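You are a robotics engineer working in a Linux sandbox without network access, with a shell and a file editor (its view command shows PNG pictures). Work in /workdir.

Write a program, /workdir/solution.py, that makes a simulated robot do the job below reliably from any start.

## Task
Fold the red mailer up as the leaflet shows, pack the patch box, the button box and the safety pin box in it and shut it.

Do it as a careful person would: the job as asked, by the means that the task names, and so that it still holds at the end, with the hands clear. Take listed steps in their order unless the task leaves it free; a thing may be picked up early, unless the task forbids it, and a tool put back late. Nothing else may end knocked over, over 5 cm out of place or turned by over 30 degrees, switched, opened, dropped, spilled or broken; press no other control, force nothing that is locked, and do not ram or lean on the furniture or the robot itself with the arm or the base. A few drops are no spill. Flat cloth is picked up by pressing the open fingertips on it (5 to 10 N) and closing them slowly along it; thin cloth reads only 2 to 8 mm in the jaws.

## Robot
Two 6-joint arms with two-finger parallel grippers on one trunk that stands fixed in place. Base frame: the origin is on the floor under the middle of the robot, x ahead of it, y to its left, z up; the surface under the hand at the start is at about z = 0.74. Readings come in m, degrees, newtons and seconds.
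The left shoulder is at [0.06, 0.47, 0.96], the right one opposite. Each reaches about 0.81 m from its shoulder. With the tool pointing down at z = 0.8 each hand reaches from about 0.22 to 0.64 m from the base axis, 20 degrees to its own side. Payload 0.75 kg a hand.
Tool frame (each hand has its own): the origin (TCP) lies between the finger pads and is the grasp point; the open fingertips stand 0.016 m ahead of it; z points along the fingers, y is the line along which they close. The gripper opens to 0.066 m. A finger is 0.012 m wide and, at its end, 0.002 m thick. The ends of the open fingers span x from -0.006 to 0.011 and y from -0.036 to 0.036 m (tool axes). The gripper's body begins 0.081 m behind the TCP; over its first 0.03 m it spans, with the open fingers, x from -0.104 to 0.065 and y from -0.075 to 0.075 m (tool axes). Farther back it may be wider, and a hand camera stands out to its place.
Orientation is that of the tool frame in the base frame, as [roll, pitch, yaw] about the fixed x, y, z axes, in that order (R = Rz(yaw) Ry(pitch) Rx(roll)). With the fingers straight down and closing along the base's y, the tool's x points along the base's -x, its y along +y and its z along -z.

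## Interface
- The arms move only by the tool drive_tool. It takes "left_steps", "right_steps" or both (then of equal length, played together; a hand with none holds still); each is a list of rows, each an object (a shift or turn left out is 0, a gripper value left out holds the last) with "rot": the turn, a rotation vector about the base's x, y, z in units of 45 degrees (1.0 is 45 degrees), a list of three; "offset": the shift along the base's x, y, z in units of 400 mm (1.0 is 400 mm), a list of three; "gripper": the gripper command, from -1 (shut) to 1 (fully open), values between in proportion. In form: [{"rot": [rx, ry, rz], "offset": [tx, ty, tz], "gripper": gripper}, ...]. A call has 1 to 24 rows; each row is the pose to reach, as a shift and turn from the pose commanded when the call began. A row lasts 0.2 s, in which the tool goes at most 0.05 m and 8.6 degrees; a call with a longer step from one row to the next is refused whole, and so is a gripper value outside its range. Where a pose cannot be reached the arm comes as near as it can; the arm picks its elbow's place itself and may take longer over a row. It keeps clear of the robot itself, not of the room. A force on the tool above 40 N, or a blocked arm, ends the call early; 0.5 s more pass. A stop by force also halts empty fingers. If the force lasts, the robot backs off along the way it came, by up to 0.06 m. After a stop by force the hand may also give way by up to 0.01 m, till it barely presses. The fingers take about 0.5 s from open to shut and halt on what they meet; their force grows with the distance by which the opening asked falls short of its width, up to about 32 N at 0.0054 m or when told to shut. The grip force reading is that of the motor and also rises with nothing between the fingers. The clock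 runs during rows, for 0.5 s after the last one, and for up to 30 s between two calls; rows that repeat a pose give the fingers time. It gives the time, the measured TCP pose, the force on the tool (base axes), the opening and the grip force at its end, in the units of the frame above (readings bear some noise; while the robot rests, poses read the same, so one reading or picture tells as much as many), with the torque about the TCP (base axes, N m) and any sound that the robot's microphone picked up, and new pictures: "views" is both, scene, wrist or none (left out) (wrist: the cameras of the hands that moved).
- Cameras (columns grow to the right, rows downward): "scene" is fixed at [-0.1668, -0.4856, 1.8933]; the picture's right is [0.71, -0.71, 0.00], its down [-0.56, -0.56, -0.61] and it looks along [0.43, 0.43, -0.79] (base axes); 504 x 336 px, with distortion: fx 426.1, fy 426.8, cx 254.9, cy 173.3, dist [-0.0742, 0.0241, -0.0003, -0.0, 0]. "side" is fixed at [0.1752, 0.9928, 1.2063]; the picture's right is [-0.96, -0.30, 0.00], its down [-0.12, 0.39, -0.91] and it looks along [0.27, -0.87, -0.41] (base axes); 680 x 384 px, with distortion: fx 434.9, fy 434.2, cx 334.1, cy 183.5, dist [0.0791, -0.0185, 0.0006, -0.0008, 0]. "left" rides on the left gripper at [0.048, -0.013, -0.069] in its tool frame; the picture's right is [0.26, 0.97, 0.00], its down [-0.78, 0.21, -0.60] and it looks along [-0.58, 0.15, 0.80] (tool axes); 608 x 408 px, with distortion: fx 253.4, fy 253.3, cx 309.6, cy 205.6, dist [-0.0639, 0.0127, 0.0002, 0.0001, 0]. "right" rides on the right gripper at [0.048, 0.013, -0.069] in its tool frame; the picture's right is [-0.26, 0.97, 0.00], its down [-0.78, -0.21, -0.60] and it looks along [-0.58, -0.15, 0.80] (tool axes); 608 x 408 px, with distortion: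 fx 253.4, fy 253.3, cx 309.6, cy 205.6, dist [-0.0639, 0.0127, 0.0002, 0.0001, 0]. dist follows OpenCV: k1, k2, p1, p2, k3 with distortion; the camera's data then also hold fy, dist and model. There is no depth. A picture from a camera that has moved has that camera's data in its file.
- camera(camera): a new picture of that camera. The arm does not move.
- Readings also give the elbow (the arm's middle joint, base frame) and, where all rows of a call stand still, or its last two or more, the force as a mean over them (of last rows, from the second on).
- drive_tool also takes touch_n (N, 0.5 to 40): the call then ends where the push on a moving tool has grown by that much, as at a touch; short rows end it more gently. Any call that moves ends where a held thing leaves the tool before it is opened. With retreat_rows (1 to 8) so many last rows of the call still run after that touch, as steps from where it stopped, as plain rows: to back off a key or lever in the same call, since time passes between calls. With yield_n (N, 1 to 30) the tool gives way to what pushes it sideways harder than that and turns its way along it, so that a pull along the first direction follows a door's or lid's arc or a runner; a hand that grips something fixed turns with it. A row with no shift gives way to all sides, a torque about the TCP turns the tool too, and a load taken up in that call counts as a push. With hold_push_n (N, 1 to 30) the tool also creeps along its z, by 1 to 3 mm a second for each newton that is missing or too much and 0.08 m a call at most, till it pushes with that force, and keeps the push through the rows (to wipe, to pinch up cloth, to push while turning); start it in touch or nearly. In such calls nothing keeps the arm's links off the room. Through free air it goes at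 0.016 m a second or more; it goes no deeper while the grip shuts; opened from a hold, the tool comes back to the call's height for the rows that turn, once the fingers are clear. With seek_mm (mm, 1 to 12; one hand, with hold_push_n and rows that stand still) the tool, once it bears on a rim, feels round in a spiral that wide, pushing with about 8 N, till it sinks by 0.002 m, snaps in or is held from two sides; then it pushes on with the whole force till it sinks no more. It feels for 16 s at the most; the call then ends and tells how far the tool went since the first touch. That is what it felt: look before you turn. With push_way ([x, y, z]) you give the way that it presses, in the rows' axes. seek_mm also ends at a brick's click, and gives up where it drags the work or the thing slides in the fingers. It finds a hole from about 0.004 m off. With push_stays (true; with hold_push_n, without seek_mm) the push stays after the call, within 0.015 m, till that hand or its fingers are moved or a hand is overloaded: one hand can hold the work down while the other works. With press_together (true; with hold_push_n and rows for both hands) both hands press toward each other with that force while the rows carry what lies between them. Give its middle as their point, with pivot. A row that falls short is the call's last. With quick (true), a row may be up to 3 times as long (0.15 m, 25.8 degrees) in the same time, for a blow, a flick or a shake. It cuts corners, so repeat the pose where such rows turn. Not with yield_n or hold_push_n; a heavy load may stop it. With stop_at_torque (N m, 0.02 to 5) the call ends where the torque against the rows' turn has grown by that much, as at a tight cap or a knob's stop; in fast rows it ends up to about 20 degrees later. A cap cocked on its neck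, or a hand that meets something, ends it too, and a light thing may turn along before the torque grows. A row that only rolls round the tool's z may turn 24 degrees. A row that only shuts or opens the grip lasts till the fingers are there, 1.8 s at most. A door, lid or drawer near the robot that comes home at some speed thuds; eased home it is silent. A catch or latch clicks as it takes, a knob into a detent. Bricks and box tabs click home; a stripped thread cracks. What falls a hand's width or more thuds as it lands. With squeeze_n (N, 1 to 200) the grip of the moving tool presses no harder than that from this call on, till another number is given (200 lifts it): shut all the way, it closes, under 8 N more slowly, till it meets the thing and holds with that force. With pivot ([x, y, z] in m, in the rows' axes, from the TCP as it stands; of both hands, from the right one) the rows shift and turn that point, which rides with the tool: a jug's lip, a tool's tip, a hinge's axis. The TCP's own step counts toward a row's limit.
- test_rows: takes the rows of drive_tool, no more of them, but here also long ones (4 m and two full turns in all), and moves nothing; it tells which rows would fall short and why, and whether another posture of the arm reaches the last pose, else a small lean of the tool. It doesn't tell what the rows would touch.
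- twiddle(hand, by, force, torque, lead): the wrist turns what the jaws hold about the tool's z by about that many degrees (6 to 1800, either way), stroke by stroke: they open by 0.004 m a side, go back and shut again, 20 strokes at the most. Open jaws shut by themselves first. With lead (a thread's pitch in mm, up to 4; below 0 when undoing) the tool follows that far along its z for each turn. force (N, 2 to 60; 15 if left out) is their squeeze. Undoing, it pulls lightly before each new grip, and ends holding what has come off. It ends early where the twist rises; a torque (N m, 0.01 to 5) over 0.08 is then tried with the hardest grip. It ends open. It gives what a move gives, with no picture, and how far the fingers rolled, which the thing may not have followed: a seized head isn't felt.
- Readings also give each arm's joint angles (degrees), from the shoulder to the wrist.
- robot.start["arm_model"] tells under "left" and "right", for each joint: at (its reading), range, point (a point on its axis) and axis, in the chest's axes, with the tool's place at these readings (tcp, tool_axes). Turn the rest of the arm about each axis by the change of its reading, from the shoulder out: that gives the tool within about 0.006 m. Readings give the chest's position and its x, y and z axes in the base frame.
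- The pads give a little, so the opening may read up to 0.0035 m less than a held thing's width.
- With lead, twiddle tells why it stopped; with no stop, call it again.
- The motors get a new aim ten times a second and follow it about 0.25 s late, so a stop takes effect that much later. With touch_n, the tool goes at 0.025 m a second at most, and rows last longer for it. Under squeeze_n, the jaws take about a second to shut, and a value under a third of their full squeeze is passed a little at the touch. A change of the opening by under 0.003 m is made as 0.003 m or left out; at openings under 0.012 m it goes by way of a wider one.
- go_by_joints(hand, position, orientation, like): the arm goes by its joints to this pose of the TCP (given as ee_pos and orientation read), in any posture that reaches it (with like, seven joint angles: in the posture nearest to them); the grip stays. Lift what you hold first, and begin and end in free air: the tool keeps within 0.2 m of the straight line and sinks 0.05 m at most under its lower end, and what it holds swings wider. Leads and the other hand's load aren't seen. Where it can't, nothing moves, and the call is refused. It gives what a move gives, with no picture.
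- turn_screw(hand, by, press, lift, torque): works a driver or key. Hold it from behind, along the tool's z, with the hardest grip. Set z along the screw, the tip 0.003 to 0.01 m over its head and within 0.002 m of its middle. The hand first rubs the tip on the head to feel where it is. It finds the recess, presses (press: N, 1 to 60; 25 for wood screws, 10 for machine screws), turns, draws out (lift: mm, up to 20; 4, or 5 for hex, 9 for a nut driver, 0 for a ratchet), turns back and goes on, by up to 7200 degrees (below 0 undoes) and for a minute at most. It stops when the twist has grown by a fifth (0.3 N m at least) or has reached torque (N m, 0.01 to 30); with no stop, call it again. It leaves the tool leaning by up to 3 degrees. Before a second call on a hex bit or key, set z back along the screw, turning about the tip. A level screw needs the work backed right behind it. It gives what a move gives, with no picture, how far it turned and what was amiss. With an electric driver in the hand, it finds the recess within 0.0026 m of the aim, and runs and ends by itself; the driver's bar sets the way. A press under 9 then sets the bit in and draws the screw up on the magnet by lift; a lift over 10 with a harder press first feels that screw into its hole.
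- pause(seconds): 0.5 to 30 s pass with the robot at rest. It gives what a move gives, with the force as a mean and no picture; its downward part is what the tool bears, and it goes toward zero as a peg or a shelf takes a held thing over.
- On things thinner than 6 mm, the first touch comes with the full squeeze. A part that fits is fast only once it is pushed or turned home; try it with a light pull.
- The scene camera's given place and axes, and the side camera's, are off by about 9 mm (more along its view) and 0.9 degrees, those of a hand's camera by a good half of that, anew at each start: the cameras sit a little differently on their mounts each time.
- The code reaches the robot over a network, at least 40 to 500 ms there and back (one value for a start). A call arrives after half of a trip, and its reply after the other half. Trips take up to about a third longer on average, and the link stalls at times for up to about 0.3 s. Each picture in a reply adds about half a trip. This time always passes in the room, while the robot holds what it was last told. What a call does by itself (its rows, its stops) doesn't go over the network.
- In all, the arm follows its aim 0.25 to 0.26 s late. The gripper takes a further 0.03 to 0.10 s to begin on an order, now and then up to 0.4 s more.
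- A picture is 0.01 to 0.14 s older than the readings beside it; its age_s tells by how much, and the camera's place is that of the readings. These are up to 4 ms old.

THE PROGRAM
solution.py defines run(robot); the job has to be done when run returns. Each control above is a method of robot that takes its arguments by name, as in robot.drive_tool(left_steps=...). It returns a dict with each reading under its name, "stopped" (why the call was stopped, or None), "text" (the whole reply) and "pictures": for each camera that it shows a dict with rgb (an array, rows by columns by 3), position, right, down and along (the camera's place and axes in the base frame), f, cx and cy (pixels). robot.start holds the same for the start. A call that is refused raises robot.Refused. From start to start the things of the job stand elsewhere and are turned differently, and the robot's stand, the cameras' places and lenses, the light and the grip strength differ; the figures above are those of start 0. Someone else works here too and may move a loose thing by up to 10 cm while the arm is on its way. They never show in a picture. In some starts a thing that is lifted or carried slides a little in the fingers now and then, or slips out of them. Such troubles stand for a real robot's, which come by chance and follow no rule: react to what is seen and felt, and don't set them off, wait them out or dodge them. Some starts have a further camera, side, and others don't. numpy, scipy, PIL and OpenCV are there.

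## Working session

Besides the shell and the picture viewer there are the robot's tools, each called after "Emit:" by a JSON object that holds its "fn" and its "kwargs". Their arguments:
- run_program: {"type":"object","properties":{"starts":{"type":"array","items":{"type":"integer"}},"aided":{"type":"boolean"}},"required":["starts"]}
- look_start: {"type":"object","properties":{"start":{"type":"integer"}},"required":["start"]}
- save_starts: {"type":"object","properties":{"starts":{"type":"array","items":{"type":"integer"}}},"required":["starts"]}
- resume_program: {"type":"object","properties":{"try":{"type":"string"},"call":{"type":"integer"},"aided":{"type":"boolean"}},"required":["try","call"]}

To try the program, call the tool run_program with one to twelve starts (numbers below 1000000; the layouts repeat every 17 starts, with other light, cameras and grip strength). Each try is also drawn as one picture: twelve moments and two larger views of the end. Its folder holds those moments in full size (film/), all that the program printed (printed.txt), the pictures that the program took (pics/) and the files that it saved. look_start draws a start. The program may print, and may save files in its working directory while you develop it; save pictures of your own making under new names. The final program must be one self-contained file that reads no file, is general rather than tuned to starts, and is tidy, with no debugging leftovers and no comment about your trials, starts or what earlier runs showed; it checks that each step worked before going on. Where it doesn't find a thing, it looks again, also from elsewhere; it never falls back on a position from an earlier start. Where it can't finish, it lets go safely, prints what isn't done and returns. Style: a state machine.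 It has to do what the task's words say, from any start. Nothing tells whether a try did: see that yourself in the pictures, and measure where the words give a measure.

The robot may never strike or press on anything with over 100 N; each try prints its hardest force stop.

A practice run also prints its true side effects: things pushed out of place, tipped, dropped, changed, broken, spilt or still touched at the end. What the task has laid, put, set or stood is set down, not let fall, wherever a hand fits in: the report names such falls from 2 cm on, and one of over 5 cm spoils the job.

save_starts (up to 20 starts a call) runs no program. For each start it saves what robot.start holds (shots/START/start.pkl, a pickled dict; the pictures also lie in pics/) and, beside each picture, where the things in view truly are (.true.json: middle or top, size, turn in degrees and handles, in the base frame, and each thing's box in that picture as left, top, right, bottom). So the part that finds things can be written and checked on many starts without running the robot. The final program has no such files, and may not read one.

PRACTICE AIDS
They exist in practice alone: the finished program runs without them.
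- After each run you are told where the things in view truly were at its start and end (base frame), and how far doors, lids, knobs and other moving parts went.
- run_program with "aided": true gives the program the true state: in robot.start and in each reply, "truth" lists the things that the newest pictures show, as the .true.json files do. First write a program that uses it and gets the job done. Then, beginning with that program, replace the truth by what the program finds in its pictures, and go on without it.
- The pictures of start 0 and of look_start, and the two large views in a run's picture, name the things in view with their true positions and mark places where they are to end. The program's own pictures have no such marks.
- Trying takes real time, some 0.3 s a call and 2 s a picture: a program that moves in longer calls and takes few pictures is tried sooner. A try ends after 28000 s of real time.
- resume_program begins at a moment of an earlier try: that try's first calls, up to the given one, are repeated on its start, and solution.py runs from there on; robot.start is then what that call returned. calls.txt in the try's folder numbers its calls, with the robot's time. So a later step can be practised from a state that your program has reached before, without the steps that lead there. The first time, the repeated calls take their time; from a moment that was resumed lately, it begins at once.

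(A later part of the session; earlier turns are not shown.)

View /workdir/v/end.png

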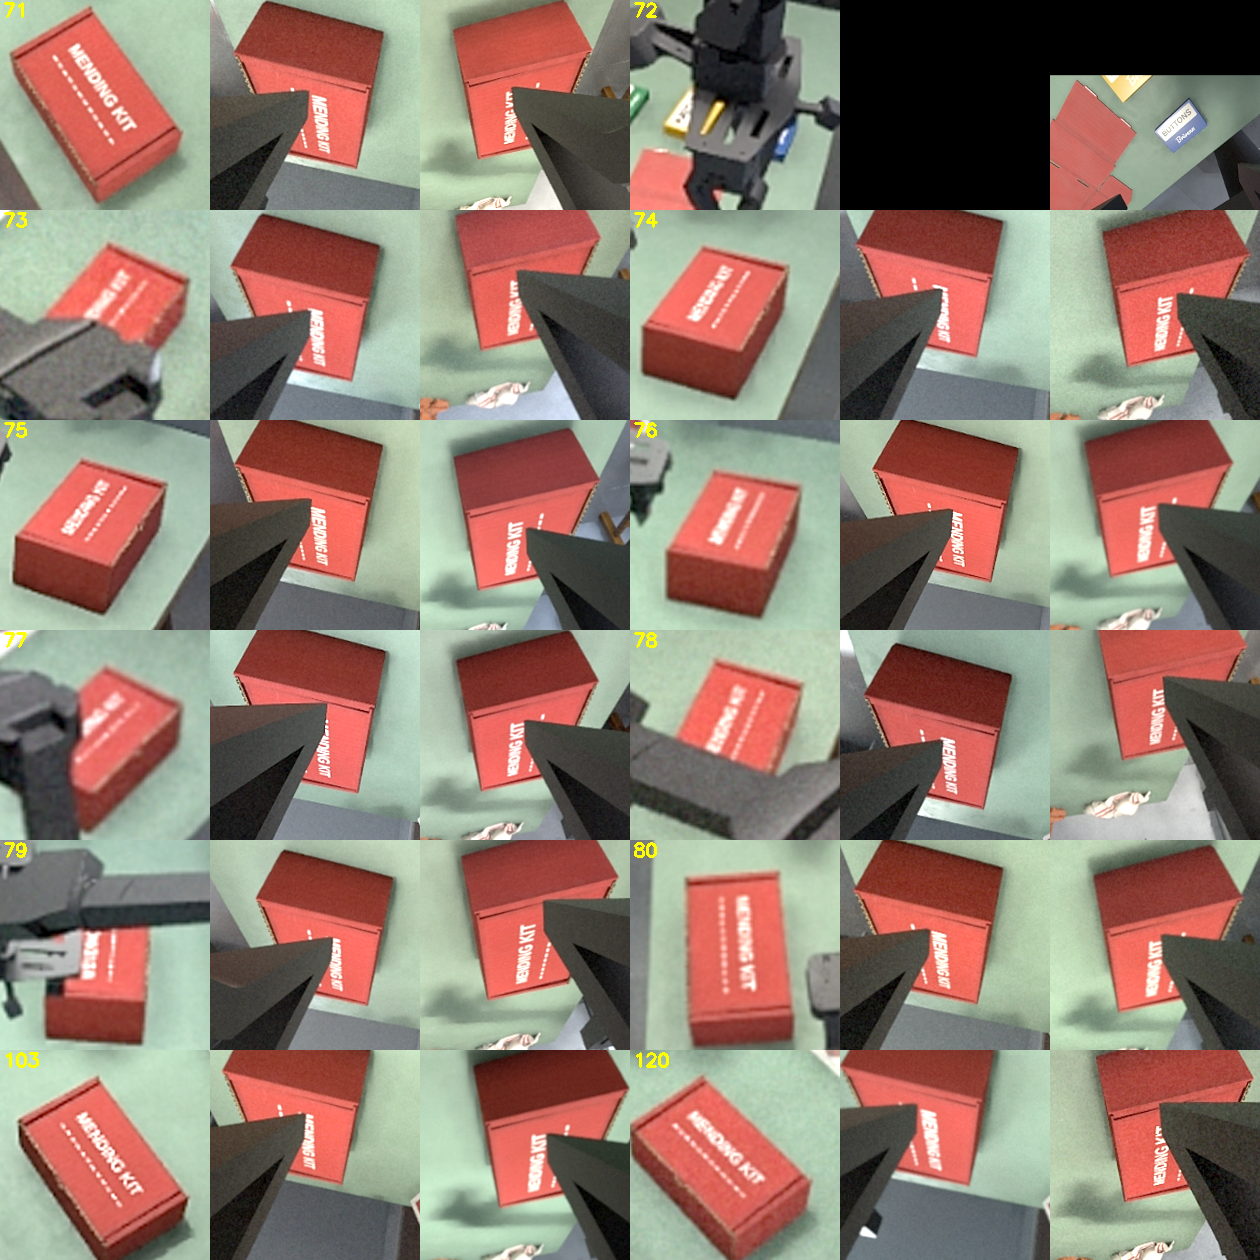

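```bash
cd /workdir && cat endv.py; cat src/e_folds.py
```

```text
import sys,glob,json,numpy as np,cv2
run=sys.argv[1]; tiles=[]
def crop(f,P,half,size=210):
    d=json.load(open(f[:-4]+'.json')); im=cv2.imread(f)
    g=lambda *k:next(d[x] for x in k if x in d)
    t=np.array(g('position')); R=np.array([d['right'],d['down'],d['along']]); v=R@(P-t); f_=g('f','fx')
    u,w=d['cx']+f_*v[0]/v[2],d['cy']+f_*v[1]/v[2]; h=f_*half/v[2]
    M=np.array([[size/2/h,0,size/2-u*size/2/h],[0,size/2/h,size/2-w*size/2/h]])
    o=cv2.warpAffine(im,M,(size,size),flags=cv2.INTER_CUBIC).astype(float)
    return (255*np.clip(o/np.percentile(o,99),0,1)**0.7).astype('uint8')
for d in sorted(glob.glob(f'runs/{run}_start*'),key=lambda s:int(s.split('start')[1])):
    row=[crop(sorted(glob.glob(d+f'/pics/*_{c}.png'))[-1],np.array([.375,.008,.79]),.13) for c in ('scene','left','right')]
    cv2.putText(row[0],d.split('start')[1],(3,16),0,.6,(0,255,255),2); tiles.append(np.hstack(row))
if len(tiles)%2: tiles.append(tiles[0]*0)
cv2.imwrite('v/end.png',np.vstack([np.hstack(tiles[i:i+2]) for i in range(0,len(tiles),2)]))
CENTROID, GYRATION = A([55, 0, 3]), 185


class Folds(Bench):
    """The steps that fold the mailer. Each tells whether it has worked."""

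    def plan_drag(self, goal):
        """The spot from which the blank, trailing behind the fingers, turns most nearly as it should.

        Gives that spot and by how much the hand has to turn farther than the blank."""
        plans, R = [], aim(-90, 0)
        for spot in (A([x, 106, 3]) for x in (-94, -30, 30, 94, 185)):
            poses = [place.pose(spot + EZ * up, R) for place in (self.place, goal) for up in (90, 0)]
            if self.left.reaches(poses) and poses[0][0][0] > 0.28:
                way, lever = self.place.local(goal.at(spot)) - spot, spot - CENTROID
                trailing = math.degrees(np.cross(lever, way)[2] / (lever @ lever + GYRATION ** 2))
                plans.append((spot, wrap(goal.yaw - self.place.yaw) - trailing))
        if not plans:
            raise Trouble('the blank is out of reach')
        spot, missing = min(plans, key=lambda plan: abs(plan[1]))
        return spot, np.clip(0.7 * missing, -10, 10)

    def drag(self, goal):
        """Slides the flat blank toward the goal under two fingertips."""
        arm, R, press = self.left, aim(-90, 0), -EZ * 13
        spot, extra = self.plan_drag(goal)

        def at(up, push=(0, 0, 0)):
            return spot + EZ * up, R, 60, push

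        self.jump(arm, at(95))
        self.go(arm, at(95))
        self.survey(arm)
        self.go(arm, at(9))
        self.rig.settle(arm)
        self.go(arm, at(0), at(0, press), step=0.005)
        start, axes, grip, _ = self.place.pose(*at(0))
        way, turn = goal.at(spot) - start, wrap(goal.yaw - self.place.yaw) + extra
        way, push = 1.08 * way + 0.002 * unit(way), press + 10 * unit(way)
        self.rig.move(arm, (start, axes, grip, push), (start + way, rz(turn) @ axes, grip, push), step=0.01, turn=2)
        for _ in range(2):
            p, turned = arm.tip()
            lag, twist = (start + way - p) * [1, 1, 0], rotv(rz(turn) @ axes @ turned.T) * EZ
            farther = arm.goal[0] + 0.8 * lag, rotm(0.8 * twist) @ arm.goal[1], grip, push
            self.rig.move(arm, farther, step=0.005, turn=2)
        end = start + way, rz(turn) @ axes, grip
        self.rig.move(arm, end, (end[0] + EZ * 0.01, *end[1:]), (end[0] + EZ * 0.1, *end[1:]))
        self.place = goal
        self.go(arm, ((-30, 0, 170), aim(-goal.yaw, 0), 66))
        self.survey(arm)

    def lever(self, arm, panel, edge, out, roll, lean, dip, angle, press, squeeze, wait):
        """Bends a flat panel up by its edge: one finger stands on the panel while the other squeezes the edge."""
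        n = A([cosd(out), sind(out), 0])
        R = rot(n, lean) @ aim(out + 180, dip + self.vary(0, 0.6, -0.6, 1.2), roll)
        z = 2.05 + 4.9 * sind(abs(lean))

        def at(gap, up=0, bend=0, force=0, grip=66):
            push = -EZ * force - n * 3 * (grip < 66)
            return carried(panel, {panel: bend}, A([*edge, z + up]) + n * (gap - 33), R, grip, push)

        self.go(arm, at(3, 70))
        self.survey(arm)
        self.go(arm, at(3, 20), at(3, 5), step=0.015)
        self.rig.settle(arm)
        self.go(arm, at(3), at(3, force=press), step=0.005)
        self.go(arm, *[at(0.5, force=press, grip=48)] * 4, squeeze_n=squeeze)
        if self.pinches(arm, 51.5, 65):
            self.go(arm, *(at(0.5, 0, angle * share, press, 48) for share in (1 / 3, 2 / 3, 1)), turn=3)
            self.rig.wait(wait)
            worked, half = self.pinches(arm, 51.5, 65), angle / 2
            self.go(arm, at(0.5, 0, half, press / 2, 48))
        else:
            worked, half = False, 0
        self.go(arm, at(3, 0, half, 2), at(3, 4, half), at(3, 30, half))
        self.go(arm, at(3, 70), squeeze_n=200)
        return worked

    def lift_wing(self):
        """Bends the lid's left wing up, so that it can serve as a handle."""
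        if self.angles['back'] > 20:
            return True
        self.hold(self.right, on_flat_wall)
        self.jump(self.left, ((190, 120, 110), aim(-90, 0, -90)))
        if not self.lever(self.left, 'lw', (200, 151), 90, -90, -22, 2.2, 38, 13, 10, 3):
            return False
        self.angles['lw'] = 17
        return True

    def fold_back_wall(self):
        """Takes the lid by its wing and carries it far over, till the back wall stays upright."""
        arm, now = self.left, self.angles
        self.hold(self.right, on_flat_wall)

        def wing(back, bend, grip=0, off=0, out=0, lid=0):
            angles = dict(back=back, lid=lid, lw=bend)
            return carried('lw', angles, (195, 122 + out, 1.5 + off), aim(-90, 90, -90), grip)

        def scoop(y, z):
            return lower_at(A([195, y, z]), aim(-90, 60, -90), 66)

        way_out = [((-10, 200, 200), aim(-100, 70, -90), 30), ((-120, 130, 200), aim(-110, 50, -90), 30)]
        if now['back'] < 20:
            self.go(arm, ((-20, 60, 130), aim(-90, 0, -90), 66))
            self.jump(arm, scoop(175, 90), flip=True)
            self.go(arm, scoop(165, 20))
            self.rig.settle(arm)
            self.go(arm, scoop(160, 5), scoop(135, 5), step=0.01)
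            self.go(arm, wing(0, 35, 50, 22), wing(0, 35, 12, 3), wing(0, 35), step=0.005)
        else:
            self.jump(arm, way_out[1], flip=True)
            self.go(arm, way_out[0], *(wing(now['back'], 0, grip, out=out, lid=now['lid'])
                                       for grip, out in ((50, 60), (50, 0), (0, 0), (0, 0))))
        if not self.pinches(arm, 1, 9):
            self.back_off(arm)
            return False
        backs = [a for a in (15, 28, 40, 55, 70, 83, 95, 108, 120, 130, 140, 150, 157, 163) if a > now['back']]
        bends = np.interp(backs, (15, 95, 160), (35, 5, -24))
        self.go(arm, *map(wing, backs, bends), step=0.015)
        self.rig.wait(18)
        self.go(arm, wing(140, -14), wing(120, -5), wing(105, 0), wing(93, 0), step=0.015)
        self.go(arm, wing(93, 0, 40), wing(93, 0, 40, out=60))
        now.update(back=85, lid=5, lw=0, lbe=-8, rbe=-8)
        self.go(arm, *way_out)
        self.jump(arm, FRONT_VIEW)
        self.survey(arm, back=(85, 70, 100, 55), lid=(5, 5, 5, 5))
        return now['back'] > 77

    def lift_front_edge(self):
        """Bends the front wall up by its notch, till a finger fits under it."""
        if self.angles['front'] > 20:
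            return True
        self.hold(self.right, on_flat_wall)
        if not self.lever(self.left, 'front', (-123.5, 0), 180, 90, 0, 2.5, 34, 12, 12, 7):
            return False
        self.angles['front'] = 14
        return True

    def fold_front_wall(self):
        """Scoops the front wall up and pushes it far over, till it stays upright."""
        arm, y = self.left, -25
        self.hold(self.right, on_flat_wall)

        def low(x, z, tilt, grip=66):
            return lower_at(A([x, y, z]), aim(0, tilt, 90), grip)

        def pinch(front, grip=0, off=0):
            return carried('front', dict(front=front), (-114, y, 1.5 + off), aim(0, 90, 90), grip)

        def push(front, tilt):
            x, _, z = on('front', (-116, y, -0.5), dict(front=front))
            return low(x, z, tilt, 30)

        if self.angles['front'] < 35:
            self.go(arm, low(-135, 70, 30), low(-142, 25, 50))
            self.rig.settle(arm)
            self.go(arm, low(-138, 5, 52), low(-116, 5, 52), step=0.008)
            self.go(arm, pinch(36, 50, 23), pinch(42, 12, 4), pinch(45), step=0.005)
            if not self.pinches(arm, 1, 12):
                self.back_off(arm)
                return False
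            self.go(arm, pinch(58), pinch(72), pinch(85), step=0.008)
        else:
            self.go(arm, low(-125, 110, 25, 30), push(self.angles['front'] - 25, 25), push(85, 25), step=0.015)
        self.go(arm, push(100, 25), push(120, 35), push(140, 35), push(160, 32), step=0.008)
        self.rig.wait(16)
        self.go(arm, push(140, 35), push(115, 35), push(95, 35), push(80, 35), low(-85, 100, 30, 30), step=0.012)
        self.angles.update(front=87, lfe=-11, rfe=-11)
        self.go(arm, (*FRONT_VIEW, 36))
        self.survey(arm, front=(87, 72, 102, 55, 14))
        return self.angles['front'] > 77

    def shift_tray(self):
        """Takes the mailer by its front wall to the middle, where both hands reach its sides."""
        arm, R = self.left, aim(0, 0, 90)
        self.hands_off()
        self.rest(self.right)

        def at(z, grip=0):
            return (-61, 35, z), R, grip

        self.jump(arm, FRONT_VIEW)
        self.go(arm, at(110, 36), at(55, 36), at(55), at(55), at(59))
        if self.pinches(arm, 1, 6):
            turned = Place(MIDDLE.x, 0.9 * self.place.y + 0.1 * MIDDLE.y, 0.15 * self.place.yaw)
            way = self.place.toward(turned, 0.5), turned, turned.toward(MIDDLE, 0.5, 1), MIDDLE
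            self.rig.move(arm, *(place.pose(*at(59)) for place in way), step=0.012, turn=3)
            self.place = MIDDLE
        self.go(arm, at(55), at(55, 30), at(130, 30), ((-80, 200, 150), R, 30))
        self.stand_by(arm)
        self.survey(arm)
        return self.place.near(MIDDLE, 0.015, 5)

    def fold_ear(self, arm, wall):
        """Sweeps an ear in with the shut fingers and on beyond square, till it stays in; its wall tips out a bit."""
        s, k, ear = arm.s, 1 if wall == 'back' else -1, arm.side[0] + wall[0] + 'e'
        self.hold(self.other(arm), on_base)
        stand = min(self.angles[wall], 88)

        def at(a):
            azimuth = np.interp(a, (0, 90, 155), (-92, -88, -80) if k > 0 else (-87, -88, -96))
            point = on(ear, (k * 73, s * (95 + np.interp(a, (30, 100), (47, 36))), -3), {ear: a, wall: stand})
            early = np.interp(a, (25, 55, 85), (1, 0.3, 0))
            return point + EZ * 5 * early, aim(s * azimuth, 56 - 6 * early, s * 32 * early * (k > 0))

        first = min(self.angles[ear], 85) - 20
        self.jump(arm, behind(70, *at(first)))
        self.go(arm, behind(70, *at(first)), at(first))
        self.go(arm, *(at(a) for a in (0, 25, 55, 85, 115, 140, 157) if a > first), step=0.01)
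        self.rig.wait(6)
        self.go(arm, at(135), at(110), at(85), at(72), behind(70, *at(72)), step=0.012)
        self.stand_by(arm)
        self.angles[wall] = min(self.angles[wall], 78)
        self.survey(arm, **{ear: (89, 74, 104, 55, 30, 0)})
        return self.angles[ear] > 82

    def lean_lid_back(self, arm):
        """Bends the lid back by a wing, so that it stays out of the side walls' way, and sets the back wall upright."""
        s, now = arm.s, self.angles
        self.hold(self.other(arm), on_base)
        R = rz(-15 * s) @ aim(-90 * s, 90, -90 * s)

        def at(back, lid, grip=0, out=0):
            return carried('lid', dict(back=back, lid=lid), (195, s * (122 + out), 1.5), R, grip)

        back, lid = now['back'], now['lid']
        self.jump(arm, at(back, lid, out=90))
        self.go(arm, at(back, lid, 50, 70), at(back, lid, 50), at(back, lid), at(back, lid))
        if self.pinches(arm, 1, 6):
            if lid > -8:
                self.go(arm, at(84, -15), at(88, -30), at(92, -45), step=0.008)
                self.rig.wait(4)
            self.go(arm, at(95, -30), at(98, -22), at(90, -15), step=0.01)
            back, lid = 90, -15
        self.go(arm, at(back, lid, 40), at(back, lid, 40, 90))
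        self.stand_by(arm)
        self.survey(arm, back=(84, 76, 76), lid=(-13, -13, 3))
        return now['back'] > 68 and now['lid'] < -7

    def right_front_wall(self, arm):
        """Nudges the front wall upright, where folding its ears has tipped it outward."""
        self.hold(self.other(arm), on_base)

        def at(x):
            return A([x, arm.s * 89, 48]), aim(-90 * arm.s, 56)

        self.jump(arm, behind(60, *at(-95)))
        self.go(arm, behind(60, *at(-95)), at(-95))
        self.go(arm, at(-62), at(-80), step=0.007)
        self.go(arm, behind(60, *at(-80)))
        self.stand_by(arm)
        self.survey(arm, front=(87, 77))
        return self.angles['front'] > 81

    def hold_for_wall(self, arm):
        """Has the other hand hold its own side, so that front and back wall are upright and the side wall can pass."""
        other = self.other(arm)
        if self.rolled(other):
            self.hold(other, round_wall)
        elif other.side not in self.holds:
            for tries_left in (2, 1, 0):
                if abs(self.angles['front'] - UPRIGHT) > 3:
                    self.hold(other, on_front_wall)
                self.hold(other, on_back_ear)
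                self.survey(arm, back=(UPRIGHT,), front=(UPRIGHT,))
                if not tries_left or max(abs(self.angles[wall] - UPRIGHT) for wall in ('front', 'back')) < 3:
                    break
                self.let_go(other)
                self.survey(arm, other)
        self.rig.locking = arm

    @staticmethod
    def jaws(s, point, tilt, grip, end):
        """A pose for work on a side wall; end: +1 puts the upper fingertip at the point, -1 the lower one."""
        across = A([0, -s * cosd(tilt), sind(tilt)])
        return point - end * across * grip / 2, rot(EX, -s * tilt) @ rot(EY, -7) @ aim(-90 * s, 0, -90 * s), grip

    def raise_side_wall(self, arm):
        """Tips the tray till a finger fits under a side wall and carries that upright, so that it stays half raised."""
        s, other, (outer, inner) = arm.s, self.other(arm), (arm.side[0] + k for k in 'oi')
        if self.angles[outer] > 30:
            return True
        self.hands_off()
        self.survey(arm, other)
        self.hold(other, on_front_wall)
        point, R, _, push = on_front_wall(-s, self.angles)[1][-1]

        def tipped(a):
            turn, edge = rot(EX, s * a), A([0, -s * 100, 0])
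            return edge + turn @ (point - edge), turn @ R

        def scoop(y, z, tilt):
            return self.jaws(s, A([-25, s * y, z]), tilt, 66, -1)

        def pinch(a, b, grip=0, off=0, reach=52):
            point = on(inner, (-25, s * (178.2 + reach), 1.5 + off), {outer: a, inner: b})
            return self.jaws(s, point, 90 - a - b, grip, 0)

        self.jump(arm, scoop(275, 60, 45))
        self.go(arm, scoop(265, 20, 52), scoop(262, 7, 54))
        self.rig.settle(arm)
        self.go(other, tipped(0), tipped(7), turn=1)
        self.go(arm, scoop(232, 7, 54), step=0.01)
        self.go(other, tipped(0), (point, R, 0, push), turn=1)
        self.go(arm, pinch(12, 20, 50, 23), pinch(16, 20, 12, 4), pinch(18, 20), pinch(18, 20), step=0.006)
        if not self.pinches(arm, 1, 9):
            self.back_off(arm)
            return False
        self.go(arm, pinch(30, 20), pinch(45, 20), pinch(60, 17), pinch(75, 15), pinch(90, 13), step=0.012)
        self.rig.wait(3)
        worked = self.pinches(arm, 1, 9)
        self.go(arm, pinch(70, 10), pinch(50, 8), pinch(50, 8, 30), pinch(50, 8, 30, reach=95), step=0.015)
        self.let_go(other)
        self.survey(arm, other, **{outer: (48, 30, 0), inner: (8, 5, 0)})
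        return worked

    def roll_side_wall(self, arm):
        """Sweeps the inner wall over the ears and down, squeezes the double wall and slides its tabs to their slots."""
        s, (outer, top, inner) = arm.s, (arm.side[0] + k for k in 'oti')
        self.hold_for_wall(arm)

        def sweep(a, curl, tilt):
            reach = np.interp(curl, (92, 145), (52, 59))
            point = on(inner, (-25, s * (178.2 + reach), -0.5), {outer: a, top: curl / 2, inner: curl / 2})
            gap = np.interp(curl, (120, 160), (103.5, 101)) - s * point[1]
            return self.jaws(s, point, tilt, 66 if curl < 100 else min(66, gap / cosd(tilt)), 1)

        def astride(y, z, grip):
            return self.jaws(s, A([-25, s * y, z]), 0, grip, 0)

        lean, curl = self.angles[outer], self.angles[top] + self.angles[inner]
        if self.rolled(arm):
            self.jump(arm, astride(92, 120, 40))
            self.go(arm, astride(92, 120, 40), astride(92, 21, 40))
        else:
            if curl < 40:
                stages = (lean - 8, curl, 58), (70, 25, 52), (86, 50, 40), (90, 70, 27), (90, 92, 17)
            else:
                stages = (lean - 5, curl - 20, 58), (70, curl - 5, 37), (90, min(curl, 99), 17)
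            self.jump(arm, behind(40, *sweep(*stages[0])))
            self.go(arm, behind(40, *sweep(*stages[0])))
            self.go(arm, *(sweep(*stage) for stage in (*stages, (90, 120, 14), (90, 145, 9), (90, 160, 3))), step=0.008)
            self.go(arm, astride(92, 18, 14))
        for squeeze in (5, 8, 11):
            self.go(arm, *[astride(95, 21, 0)] * 3, squeeze_n=200)
            if not self.pinches(arm, 6, 12):
                break
            self.go(arm, *[astride(95, 21, 0)] * 3, squeeze_n=squeeze)
            if arm.squeeze > squeeze + 7:
                self.go(arm, *[astride(95, 21, 12)] * 3, *[astride(95, 21, 0)] * 7)
            self.go(arm, (*astride(95, 14, 0), -EZ * (squeeze - 5)), step=0.003)
            if arm.clicks:
                break
            self.go(arm, *[astride(95, 14, 13)] * 2, astride(95, 21, 13))
        self.go(arm, *[astride(95, 16, 24)] * 2, astride(92, 16, 40), astride(92, 120, 40), squeeze_n=200)
        self.survey(arm, **{outer: (90, 50, 50), top: (80, 45, 20), inner: (100, 62, 45)})
        return self.rolled(arm)

    def rolled(self, arm):
        outer, top, inner = (self.angles[arm.side[0] + k] for k in 'oti')
        return arm.clicks > 0 or outer > 75 and top + inner > 155

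    def lock_side_wall(self, arm):
        """Presses on top of the rolled wall; its tabs must have been heard to click home."""
        s = arm.s
        self.hold_for_wall(arm)

        def at(z, force=0):
            return (-25, s * 93, z), aim(0, 0, -90 * s), 0, -EZ * force

        self.jump(arm, at(120))
        for force in (22, 25):
            self.go(arm, at(120), at(84))
            self.rig.settle(arm)
            self.go(arm, at(76), at(75, force), step=0.004)
            self.go(arm, at(76), at(120), step=0.012)
            if arm.clicks:
                break
        self.stand_by(arm)
        self.survey(arm)
        if arm.clicks:
            self.angles.update({arm.side[0] + k: 90 for k in 'oti'})
        return arm.clicks > 0

    def work_tuck(self, arm, crease, bent, eased):
        """Takes the tuck flap by its end, bends this crease that far and lets go where it will about stay."""
        s, before = arm.s, self.angles[crease]
        R, angle = aim(-90 * s, 90, 90 * s), before

        def at(a, grip=0, out=0):
            return carried('tuck', self.angles | {crease: a}, (283, s * (64 + out), 1.5), R, grip)

        self.stand_by(arm)
        self.jump(arm, at(angle, out=110))
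        self.go(arm, at(angle, 50, 60), at(angle, 50), at(angle), at(angle))
        if self.pinches(arm, 1, 6):
            self.go(arm, *map(at, np.linspace(angle, bent, 7)[1:]), turn=8)
            self.rig.wait(2)
            self.go(arm, at((bent + eased) / 2), at(eased), turn=8)
            angle = eased
        self.go(arm, at(angle, 16), at(angle, 16, 90))
        self.stand_by(arm)
        self.survey(arm, **{crease: (eased, eased - 15, eased + 15, (eased + before) / 2, before)})

    def fold_tuck(self, arm):
        """Bends the tuck flap till it stays well turned in."""
        if self.angles['tuck'] < 45:
            self.hold(self.other(arm), round_front)
            self.work_tuck(arm, 'tuck', 112, 60)
        return self.angles['tuck'] > 45

    def tuck_outside(self):
        return self.angles['lid'] > 35 and self.angles['tuck'] < 80

    def lift_lid(self, arm):
        """Opens a lid again whose tuck flap has come down outside the front wall."""
        if self.tuck_outside():
            self.hold(self.other(arm), on_wall)
            self.work_tuck(arm, 'lid', -25, 8)
        return not self.tuck_outside()

    def fold_wing(self, arm):
        """Rolls a wing of the lid over with one finger and squeezes it against the other, till it stays square."""
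        s, wing, now = arm.s, arm.side[0] + 'w', self.angles
        if now[wing] > 80:
            return True
        self.let_go(arm)
        self.hold(self.other(arm), round_front)
        self.survey(arm)
        R, lid, give = rz(-15 * s) @ aim(-90 * s, 90, -90 * s), now['lid'], np.interp(now[wing], (10, 60), (1, 0.2))

        def at(a, forward=0, margin=66, out=0):
            height = 42 * sind(a) + (1.5 if a > 90 else -4) * abs(cosd(a))
            grip = min(66, height + 1.5 + margin) if a > 90 else 66
            point = 200, s * (87.2 + 42 * cosd(a) + 1.5 * sind(a) + out), 1.5 + height - grip / 2
            return carried('lid', dict(back=now['back'], lid=lid + give * forward), point, R, grip)

        first = min(now[wing], 85) - 25
        self.jump(arm, at(first, out=90))
        self.go(arm, at(first, out=50), at(first))
        self.go(arm, *(at(*stage) for stage in ((10, 8), (35, 16), (65, 16), (95, 14), (120, 12, 8), (142, 10, 2),
                                                (160, 10, 0)) if stage[0] > first), step=0.01)
        self.rig.wait(2)
        self.go(arm, at(135, 10, 6), at(110, 10, 10), at(85, 10), at(70, 10), at(70, 10, out=90), step=0.012)
        self.stand_by(arm)
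        self.survey(arm, **{wing: (90, 75, 105, 50, 0)})
        return now[wing] > 80

    def shut_lid(self, arm):
        """Brings the lid down with one finger on it and one on the tuck flap, which so goes behind the front wall."""
        s, now, other = arm.s, self.angles, self.other(arm)
        self.hands_off()
        self.survey(arm, other)
        self.hold(other, on_wall)

        def astride(lid, tuck, down, back, grip=None, tilt=0, push=(0, 0, 0)):
            angles = dict(back=90, lid=lid, tuck=tuck)
            flap, top = on('tuck', (247 + down, s * 20, -1), angles), on('lid', (247 - back, s * 20, -1), angles)
            if grip is None:
                grip, tilt = np.linalg.norm(top - flap), math.degrees(math.atan2(top[2] - flap[2], top[0] - flap[0]))
            half = A([cosd(tilt), 0, sind(tilt)]) * grip / 2
            return flap + half if down else top - half, rot(EY, -tilt) @ aim(-90 * s, 22), grip, push

        lean = now['back'] + now['lid'] - 90
        path = [astride(lid, 90, 0, 38, 66, tilt, -EZ * force)
                for lid, tilt, force in ((74, 14, 3), (84, 5, 3), (92, 0, 4)) if lid > min(lean - 5, 80)]
        if lean < 60:
            path[:0] = [astride(max(lid, min(lean, 54)), tuck, down, back, push=(ahead, 0, -3))
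                        for lid, tuck, down, back, ahead in ((30, 95, 40, 24, 1), (42, 112, 40, 34, 2),
                                                             (52, 120, 40, 40, 3), (58, 118, 38, 40, 3),
                                                             (65, 114, 34, 40, 3), (72, 110, 29, 40, 3))]
            if lean < 12:
                path.insert(0, astride(15, 78, 38, 0, 60, 0, -EZ * 2))
            path.insert(0, astride(lean, now['tuck'], 38, 0, 66))
        self.go(arm, ((20, s * 190, 270), aim(-90 * s, 35), 66), (path[0][0] + EZ * 30, *path[0][1:3]))
        self.go(arm, *path, step=0.007)
        self.rig.wait(8)
        point, R, grip, _ = astride(88, 90, 0, 38, 66)
        self.go(arm, (point, R, grip), (point + EZ * 15, R, grip), step=0.008)
        self.go(arm, (point + EZ * 110, R, grip))
        now.update(back=90, lid=90, tuck=90, lw=90, rw=90)
        self.stand_by(arm, 80)
        self.let_go(other)
        self.stand_by(other, 80)
        self.survey(arm, other, lid=(91, 82, 65, 55, 35), tuck=(88, 96, 110, 55, 65))
        return now['lid'] > 87
```

```bash
cd /workdir && grep -n -i "stop\|force" runs/075_start74/calls.txt | head; ls runs/075_start74/pics/*.png | xargs -n1 basename | awk -F_ '$1>440 && $1<640' | tr '\n' ' '; echo; sed -n 470,600p runs/075_start74/calls.txt | awk '{printf "%s:%s:%s ",$1,$2,substr($4,1,3)}'; echo; cat src/f_boxes.py
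```

```text
441_right.png 446_scene.png 447_left.png 448_right.png 468_scene.png 469_left.png 470_right.png 482_scene.png 483_left.png 491_scene.png 492_left.png 493_right.png 495_scene.png 496_left.png 497_right.png 499_scene.png 500_left.png 501_right.png 517_scene.png 518_left.png 519_right.png 521_scene.png 522_left.png 523_right.png 525_scene.png 526_left.png 527_right.png 541_scene.png 542_left.png 550_scene.png 551_left.png 569_scene.png 570_right.png 579_right.png 590_right.png 600_scene.png 601_right.png 602_left.png 604_right.png 614_scene.png 615_right.png 616_left.png 618_right.png 625_scene.png 626_right.png 627_left.png 629_right.png 637_right.png 
470:972.8:dri 471:976.3:dri 472:977.9:go_ 473:979.4:dri 474:981.1:go_ 475:982.4:dri 476:983.3:go_ 477:984.5:pau 478:984.8:cam 479:985.1:cam 480:985.4:cam 481:991.1:pau 482:991.3:cam 483:991.6:cam 484:991.9:cam 485:997.3:pau 486:997.5:cam 487:997.8:cam 488:998.0:cam 489:1004.1:go_ 490:1007.0:dri 491:1009.5:dri 492:1011.7:go_ 493:1013.0:dri 494:1017.0:dri 495:1020.5:dri 496:1022.4:dri 497:1024.0:dri 498:1025.8:dri 499:1027.5:dri 500:1030.1:dri 501:1031.3:pau 502:1031.5:cam 503:1031.8:cam 504:1034.5:go_ 505:1036.4:dri 506:1038.7:dri 507:1041.4:dri 508:1045.2:go_ 509:1046.9:dri 510:1048.1:pau 511:1048.3:cam 512:1048.5:cam 513:1051.8:go_ 514:1054.7:dri 515:1057.0:dri 516:1060.7:dri 517:1062.2:go_ 518:1063.8:dri 519:1067.5:go_ 520:1069.6:dri 521:1070.9:dri 522:1072.2:dri 523:1073.5:dri 524:1075.0:dri 525:1077.3:dri 526:1080.0:dri 527:1083.7:go_ 528:1085.6:dri 529:1086.8:pau 530:1087.0:cam 531:1087.3:cam 532:1091.3:dri 533:1092.9:go_ 534:1094.4:dri 535:1096.1:go_ 536:1098.7:dri 537:1099.9:go_ 538:1101.4:dri 539:1102.6:pau 540:1102.8:cam 541:1104.4:dri 542:1105.7:dri 543:1107.7:dri 544:1110.4:dri 545:1112.1:dri 546:1114.0:dri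 547:1116.3:dri 548:1118.4:dri 549:1121.0:dri 550:1122.1:pau 551:1122.3:cam 552:1123.8:dri 553:1125.6:dri 554:1127.0:dri 555:1128.3:dri 556:1130.2:dri 557:1131.7:dri 558:1134.3:dri 559:1135.5:dri 560:1136.7:pau 561:1136.9:cam 562:1137.2:cam 563:1137.5:cam 564:1139.1:pau 565:1139.4:cam 566:1141.5:go_ 567:1143.4:dri 568:1145.5:dri 569:1147.6:dri 570:1151.2:dri 571:1152.5:dri 572:1154.6:dri 573:1156.0:dri 574:1157.2:pau 575:1157.3:cam 576:1157.6:cam 577:1157.9:cam 578:1168.7:pau 579:1168.9:cam 580:1170.9:dri 581:1173.2:dri 582:1174.5:dri 583:1176.6:dri 584:1177.9:dri 585:1179.1:pau 586:1179.3:cam 587:1179.5:cam 588:1179.8:cam 589:1185.6:pau 590:1185.8:cam 591:1188.7:dri 592:1190.7:go_ 593:1193.1:go_ 594:1195.6:dri 595:1196.6:go_ 596:1198.1:dri 597:1199.3:pau 598:1199.5:cam 599:1200.9:dri 600:1202.7:dri 
STATIONS = [Place(*v) for v in ((0.44, 0.165, 29), (0.43, 0.17, 30), (0.43, 0.18, 33))]
SEARCH = ((0.42, -0.06), (0.45, -0.25), (0.3, -0.2), (0.36, 0.06))
ASIDE = A([0.5, -0.27, TABLE])
GAP, FINGERS = (0.004, 0.0095), (-0.015, 0.013)
ROW = {'patch box': 1, 'button box': -1}
PACKING = aim(0, 10, 180)
ROW_END = 80
ROOM = A([[-51, -83], [60, 83]])


class Boxes(Bench):
    """The steps that move the three boxes, which the right hand carries."""

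    def __init__(self, robot):
        super().__init__(robot)
        self.cartons = make_cartons()
        self.station, self.parked, self.carried, self.trail = None, set(), None, []

    def clear(self, poses, gap=0.01, angles=None, place=None):
        """Whether the open hand stays this far off the mailer in these poses."""
        P = np.vstack([p + HAND_POINTS @ R.T for p, R, *_ in poses])
        return gap_to_mailer(P, place or self.place, angles or self.angles) > gap

    def look_over(self, target, swing):
        """Pictures of this part of the table from the right hand and the fixed camera."""
        pose = self.gaze(self.right, target, swing, 8, 0, 0.3)
        if pose is None or not self.clear([pose]):
            return []
        self.rig.jump(self.right, pose)
        views = self.rig.look(self.right, self.scene)
        self.free |= bare_table(views[0])
        return views

    def look_for(self, box):
        """Searches for a box, first where it was last seen."""
        targets = ([] if box.centre is None else [box.centre]) + [A([x, y, TABLE]) for x, y in SEARCH]
        for swing, target in itertools.product((40, -30), targets):
            self.rest(self.right)
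            if box.find(self.look_over(target, swing)):
                return
        raise Trouble(f'the {box.name} cannot be found')

    def find_boxes(self):
        views = [view for x, y in SEARCH[:3] for view in self.look_over(A([x, y, TABLE]), 40)]
        for box in self.cartons:
            if not box.find(views):
                self.look_for(box)
            self.free |= box.covers(CELLS, (0.012, 0.012))
        self.free = cv2.morphologyEx(self.free.astype('uint8'), cv2.MORPH_CLOSE, np.ones((3, 3))) > 0
        self.station = self.choose_station()
        x, bare = GRID[:, 0, 0], self.free[:, abs(GRID[0, :, 1] + 0.08) < 0.2].mean(1) > 0.95
        self.left.far = self.right.far = np.clip(x[(x > 0.58) & ~bare].min(initial=1) - 0.006, 0.61, 0.67)
        return True

    def choose_station(self):
        """Where the front and back walls are folded: the place at which the blank's far half lacks the least room."""
        room = clearance(self.free)

        def shortfall(place):
            P = RIM @ place.R.T + place.t
            return np.maximum(0.018 - cells(room, P[P[:, 0] > 0.45]), 0).sum()

        return min(STATIONS, key=shortfall)

    def packing_grasp(self, box, gap=0.0, angles=None, place=None):
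        """Axes with which the hand can take a box and carry it into the mailer, or None."""
        place = place or self.place
        goal = place.at(0, 0, 100), place.R @ PACKING
        for azimuth in sorted((wrap(box.yaw), wrap(box.yaw + 180)), key=lambda a: abs(a + 40)):
            R = aim(azimuth, 10, 180)
            poses = [(box.centre + EZ * up, R) for up in (-0.003, 0.04)]
            if abs(azimuth) < 165 and self.right.reaches(poses + [goal]) and self.clear(poses, gap, angles, place):
                return R
        return None

    def spots(self, box):
        """The box in all places that keep out of the folding's way and from which it can be packed, the best first."""
        X, Y, _ = np.moveaxis(MIDDLE.local(CELLS), -1, 0)
        taken = ~self.free | ((abs(X) < 72) & (Y > -300)) | under_mailer(self.station.local(CELLS) / 1000, margin=0.015)
        room, found = clearance(~taken), []
        for x, y, yaw in itertools.product(np.arange(0.24, 0.61, 0.01), np.arange(-0.37, -0.15, 0.008), (0, -90)):
            spot = box.moved(A([x, y, TABLE + box.size[2] / 2]), yaw)
            spare = cells(room, spot.footprint()).min()
            if spare > 0.007 and self.packing_grasp(spot, 0.015, TRAY, MIDDLE) is not None:
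                found.append((math.hypot(*(spot.centre - ASIDE)[:2]) - 3 * min(spare, 0.02), spot))
        return [spot for _, spot in sorted(found, key=lambda pair: pair[0])]

    def plan_parking(self, waiting):
        """The place for the first of these boxes that leaves room for the rest, or None."""
        def apart(spots, other):
            return [(spot, P) for spot, P in spots if not other.covers(P, GAP).any()]

        def first(choices):
            return next((spot for spot, _ in choices[0]
                         if len(choices) == 1 or first([apart(spots, spot) for spots in choices[1:]])), None)

        choices = [[(spot, spot.footprint(GAP)) for spot in self.spots(box)] for box in waiting]
        for i, other in itertools.product(range(len(waiting)), self.cartons):
            if other not in waiting[:i + 1]:
                choices[i] = apart(choices[i], other)
        return first(choices)

    def hover(self, arm, box, choose):
        """Brings the open hand over a box and makes sure of its place; choose() gives the hand's axes."""
        sure = False
        for _ in range(5):
            R, thought = choose(), box.centre
            if R is None:
                return None
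            self.rig.jump(arm, (thought + EZ * 0.07, R))
            self.rig.move(arm, (thought + EZ * 0.04, R, OPEN))
            views = self.rig.look(arm)
            seen = box.fit(views, box.centre, box.yaw) or box.find(views)
            if not (seen or sure):
                self.rest(arm)
                self.look_for(box)
            near = np.linalg.norm(box.centre - thought) < 0.012
            if near and (seen or sure):
                return choose()
            sure = near
        return None

    def pick(self, box, R):
        """Takes the box by its long sides and lifts it a little."""
        arm, at = self.right, box.centre - EZ * 0.003
        self.rig.move(arm, (at + EZ * 0.018, R, box.size[1] + 0.014))
        self.rig.settle(arm)
        self.rig.move(arm, (at, R, None), step=0.006, touch_n=16)
        self.rig.move(arm, *[(at, R, 0)] * 3, squeeze_n=10)
        if not self.has(box):
            self.back_off(arm)
            return False
        self.carried, self.trail, box.on_card = box, [], False
        self.carry((at + EZ * 0.028, R), step=0.012)
        return True

    def carry(self, *poses, **options):
        """Takes the carried box through these poses and remembers the way back."""
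        for p, R, *_ in poses:
            self.trail.append(self.right.goal)
            self.rig.move(self.right, (p, R, 0), carrying=True, **options)

    def put_back(self):
        """Returns a box that is still in the hand to where it was picked up."""
        box, self.carried = self.carried, None
        if box and self.has(box):
            self.rig.move(self.right, *((*pose, 0) for pose in self.trail[::-1]), step=0.012)
            self.back_off(self.right)

    def has(self, box):
        return self.pinches(self.right, box.size[1] * 1000 - 5, box.size[1] * 1000 + 3)

    def set_down(self, box, centre, R, spare):
        """Lowers the carried box to this place and opens the fingers by the spare width."""
        arm = self.right
        p, axes = arm.tip()
        yaw = math.degrees(math.atan2(axes[1, 1], axes[0, 1])) - 90
        if box.fit(self.rig.look(arm), p + EZ * 0.003, yaw, held=True):
            centre = centre - R[:, 0] * (axes[:, 0] @ (box.centre - p - EZ * 0.003)) * [1, 1, 0]
        if not self.has(box):
            raise Stopped(arm, f'the {box.name} has slipped out')
        at = centre - EZ * 0.0035
        self.carry((A([*at[:2], p[2]]), R), (at + EZ * 0.018, R), step=0.02)
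        self.rig.settle(arm)
        self.carry((at, R), step=0.005)
        self.carried = None
        self.rig.move(arm, *[(at, R, box.size[1] + spare)] * 2, squeeze_n=200)
        self.rig.move(arm, (at + EZ * 0.02, R, None), (A([*at[:2], max(p[2], TABLE + 0.05)]), R, None), step=0.015)
        box.centre, box.yaw, box.pitch = centre, math.degrees(math.atan2(R[1, 1], R[0, 1])) - 90, 0

    def slide(self, arm, box, R, move, offset=(0, 0, 0), height=0.05):
        """Presses on top of a box with the fingertips and slides it; the fingers go farther, since they slip."""
        start = box.centre + offset + EZ * (box.size[2] / 2 + 0.0049 * abs(R[2, 0]))
        end = start + 1.3 * move + 0.004 * unit(move)
        self.rig.move(arm, (start + EZ * height, R, 0.016), (start + EZ * 0.006, R, None))
        self.rig.settle(arm)
        self.rig.move(arm, (start, R, None), (start, R, None, -EZ * 8), (end, R, None, -EZ * 8), (end, R, None),
                      (end + EZ * 0.01, R, None), step=0.005)
        self.rig.move(arm, (end + EZ * height, R, OPEN))
        box.centre = box.centre + move

    def has_room(self, box, margin=(0, 0)):
        """Whether a box, grown by this margin, keeps off the other boxes."""
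        P = box.footprint(margin)
        return not any(other.covers(P).any() for other in self.cartons if other.name != box.name)

    def plan_slide(self, arm, box, grasp):
        """The hand's axes and the move for sliding a box: the shortest one after which grasp(box) finds a way to
        take it, or else the one that brings it nearest to where the boxes are set aside."""
        def track(move):
            return [box.moved(box.centre + move * share, box.yaw) for share in (0.3, 0.7, 1, 1.3)]

        def gain(move):
            return np.linalg.norm(box.centre - ASIDE) - np.linalg.norm(box.centre + move - ASIDE)

        moves = [rz(way) @ EX * length for length in (0.03, 0.06, 0.09, 0.13) for way in range(0, 360, 30)]
        enough = (move for move in moves if all(grasp(spot) is not None for spot in track(move)[1:]))
        for move in itertools.chain(enough, sorted((m for m in moves if gain(m) > 0.02), key=gain, reverse=True)):
            P = np.vstack([spot.footprint() for spot in track(move)]) * [1, 1, 0] + EZ * (TABLE + CARD / 2)
            if (cells(self.free, P).mean() < 0.9 or gap_to_mailer(P, self.place, self.angles) < 0
                    or not all(map(self.has_room, track(move)))):
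                continue
            for tilt, swing, roll in itertools.product((15, 30, 45), (180, 135, 225, 90, 270), (0, 180)):
                R = aim(math.degrees(math.atan2(move[1], move[0])) + swing, tilt, roll)
                poses = [(box.centre + shift, R) for shift in (EZ * 0.07, EZ * 0.01, EZ * 0.01 + 1.3 * move)]
                if arm.reaches(poses) and self.clear(poses, 0.004):
                    return R, move
        return None, None

    def bring_in_reach(self, arm, box, grasp):
        """Has this hand slide a box to where the right one can take it, if it can."""
        if self.plan_slide(arm, box, grasp)[0] is None:
            return False
        if arm is self.left:
            self.rest(self.right)
        if self.hover(arm, box, lambda: self.plan_slide(arm, box, grasp)[0]) is not None:
            self.slide(arm, box, *self.plan_slide(arm, box, grasp))
        if arm is self.left:
            self.rest(arm)
        return True

    def fetch(self, box, grasp, *helpers):
        """Picks a box up with the axes grasp(box), after sliding it to a better place if need be; gives those axes."""
        for _ in range(6):
            R = self.hover(self.right, box, lambda: grasp(box))
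            if R is not None:
                return R if self.pick(box, R) else None
            if grasp(box) is None and not any(self.bring_in_reach(arm, box, grasp) for arm in (self.right, *helpers)):
                self.look_for(box)
        raise Trouble(f'the {box.name} is out of reach')

    def park(self, box):
        """Sets a box aside, out of the way of the folding."""
        arm, waiting = self.right, [box] + [b for b in self.cartons if b is not box and b.name not in self.parked]
        spot = self.plan_parking(waiting)
        if spot is None:
            raise Trouble('there is no room to set the boxes aside')

        def ways(lying):
            """The axes with which the hand can take the box as it lies, and those with which it can set it down."""
            for tilt, start, end in itertools.product((10, -10, 22, -22, -32), (lying.yaw, lying.yaw + 180),
                                                      (spot.yaw, spot.yaw + 180)):
                first, last = aim(start, tilt, 180), aim(end, tilt, 180)
                poses = [(lying.centre + EZ * 0.07, first), (lying.centre - EZ * 0.003, first), (spot.centre, last)]
                if abs(wrap(end - start)) < 150 and self.has_room(lying, FINGERS) and arm.reaches(poses):
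                    return first, last
            return None, None

        if self.fetch(box, lambda lying: ways(lying)[0], self.left) is None:
            return False
        if not self.has_room(spot, GAP):
            self.put_back()
            return False
        final = ways(box)[1]
        self.carry((spot.centre + EZ * 0.025, final))
        self.set_down(box, spot.centre, final, 0.012)
        self.parked.add(box.name)
        return box.fit(self.rig.look(arm), box.centre, box.yaw)

    def corners(self, box):
        """The least and the greatest X and Y of a box in the mailer's frame."""
        P = self.place.local(box.footprint())[:, :2]
        return P.min(0), P.max(0)

    def look_inside(self, *boxes):
        """Measures the mailer and boxes that have been put into it."""
        y = np.clip(self.place.local(boxes[0].centre)[1] / 2, -25, 20)
        self.go(self.right, ((-5, y, 110), PACKING, 66))
        self.survey(self.right, self.left)
        views = self.rig.look(self.right)
        return all([box.fit(views, box.centre, box.yaw) or box.find(views, CARD) for box in boxes])

    def pack(self, box):
        """Carries a box round the lid's wing and sets it down inside, as far to its side as the fingers allow."""
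        arm = self.right
        self.hands_off()
        if box.name not in self.parked and self.look_inside(box) and self.packed(box):
            return True
        if box.name in ROW:
            y = 18 if ROW[box.name] > 0 else -27
        else:
            y = (self.corners(self.cartons[0])[0][1] + self.corners(self.cartons[1])[1][1]) / 2
        self.jump(arm, ((-20, -260, 120), PACKING))
        self.go(arm, ((self.place.local(box.centre)[0], -265, 90), PACKING, 66))
        if self.fetch(box, self.packing_grasp) is None:
            return False
        self.parked.discard(box.name)
        way = (self.place.local(box.centre)[0], -250, 35), (-5, -240, 35), (-5, -150, 100), (0, y, 100)
        self.carry(*(self.place.pose(point, PACKING) for point in way))
        self.set_down(box, self.place.at(3, y, 11), self.place.R @ PACKING, 0.012 if box.name in ROW else 0.004)
        box.on_card = True
        return self.look_inside(box) and self.packed(box)

    def packed(self, box):
        return np.all(abs(self.place.local(box.centre)[:2]) < (55, 88))

    def shove(self, box, side, way):
        """Pushes a packed box by so many millimetres toward its side, with the back of the shut fingers."""
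        arm, (x, y, _) = self.right, self.place.local(box.centre)
        touch = y - side * (box.size[1] * 500 + 6)

        def at(beyond, z):
            return (x + 2, touch + side * beyond, z), rz(4 * side) @ PACKING, 0

        self.hold(self.left, on_wall)
        self.go(arm, at(-10, 100), at(-10, 30))
        self.go(arm, at(-10, 9), at(way - 1.5, 9), step=0.006)
        lag = side * (at(way, 9)[0][1] - self.place.local(arm.tip()[0])[1])
        self.go(arm, at(way - 1.5 + max(lag, 0), 9), step=0.003)
        self.go(arm, at(way - 10, 12), at(way - 10, 100))
        box.centre, box.yaw = self.place.at(x, y + side * way, 11), self.place.yaw

    def stow(self, box):
        """Pushes a packed box out to its end of the row, which leaves room for the fingers in the middle."""
        side = ROW[box.name]
        for _ in range(6):
            low, high = self.corners(box)
            way = ROW_END - max(side * low[1], side * high[1])
            if way < 2.5:
                return True
            self.shove(box, side, way)
            if not self.look_inside(box):
                break
        return False

    def tidy_row(self):
        """Slides any packed box back that lies where the lid's flaps will come down."""
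        for _ in range(6):
            if not self.look_inside(*self.cartons[::-1]):
                return False
            overs = [np.maximum(ROOM[0] - low, 0) - np.maximum(high - ROOM[1], 0)
                     for low, high in map(self.corners, self.cartons)]
            over, box = max(zip(overs, self.cartons), key=lambda pair: abs(pair[0]).max())
            if not over.any():
                self.go(self.right, ((-20, -260, 120), PACKING, 66))
                return True
            side, move = ROW.get(box.name, 0), self.place.R @ [*(over + 3 * np.sign(over)), 0] / 1000
            self.hold(self.left, on_wall)
            self.slide(self.right, box, self.place.R @ aim(30 * side, 18, 180), move,
                       self.place.R @ A([0, -0.012 * side, 0]), 0.08)
        return False
```

```bash
cd /workdir && sed -n 425,482p runs/075_start74/calls.txt | awk '{printf "%s:%s:%s ",$1,$2,substr($4,1,3)}'; echo; python3 - <<'E'
import cv2,numpy as np
P='runs/075_start74/pics/'
ims=[cv2.resize(cv2.imread(P+n+'.png'),(608,408)) for n in ('468_scene','469_left','482_scene','483_left','491_scene','492_left')]
cv2.imwrite('v/a.png',(255*(np.vstack([np.hstack(ims[i:i+2]) for i in (0,2,4)])/255)**.7).astype('uint8'))
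E
```

```text
425:889.1:dri 426:892.8:go_ 427:894.5:dri 428:895.7:pau 429:895.9:cam 430:896.2:cam 431:896.5:cam 432:898.9:go_ 433:901.8:dri 434:904.1:dri 435:905.9:go_ 436:907.5:dri 437:912.2:dri 438:917.4:dri 439:918.7:dri 440:920.9:dri 441:923.6:dri 442:924.8:pau 443:925.0:cam 444:925.3:cam 445:929.7:dri 446:931.3:go_ 447:932.6:dri 448:935.3:go_ 449:936.8:dri 450:937.7:go_ 451:938.9:pau 452:939.1:cam 453:939.4:cam 454:939.6:cam 455:944.4:pau 456:944.8:cam 457:945.1:cam 458:945.4:cam 459:950.6:pau 460:950.8:cam 461:951.0:cam 462:951.3:cam 463:956.8:go_ 464:959.7:dri 465:962.1:dri 466:964.3:go_ 467:965.8:dri 468:968.6:dri 469:971.5:dri 470:972.8:dri 471:976.3:dri 472:977.9:go_ 473:979.4:dri 474:981.1:go_ 475:982.4:dri 476:983.3:go_ 477:984.5:pau 478:984.8:cam 479:985.1:cam 480:985.4:cam 481:991.1:pau 482:991.3:cam 
```

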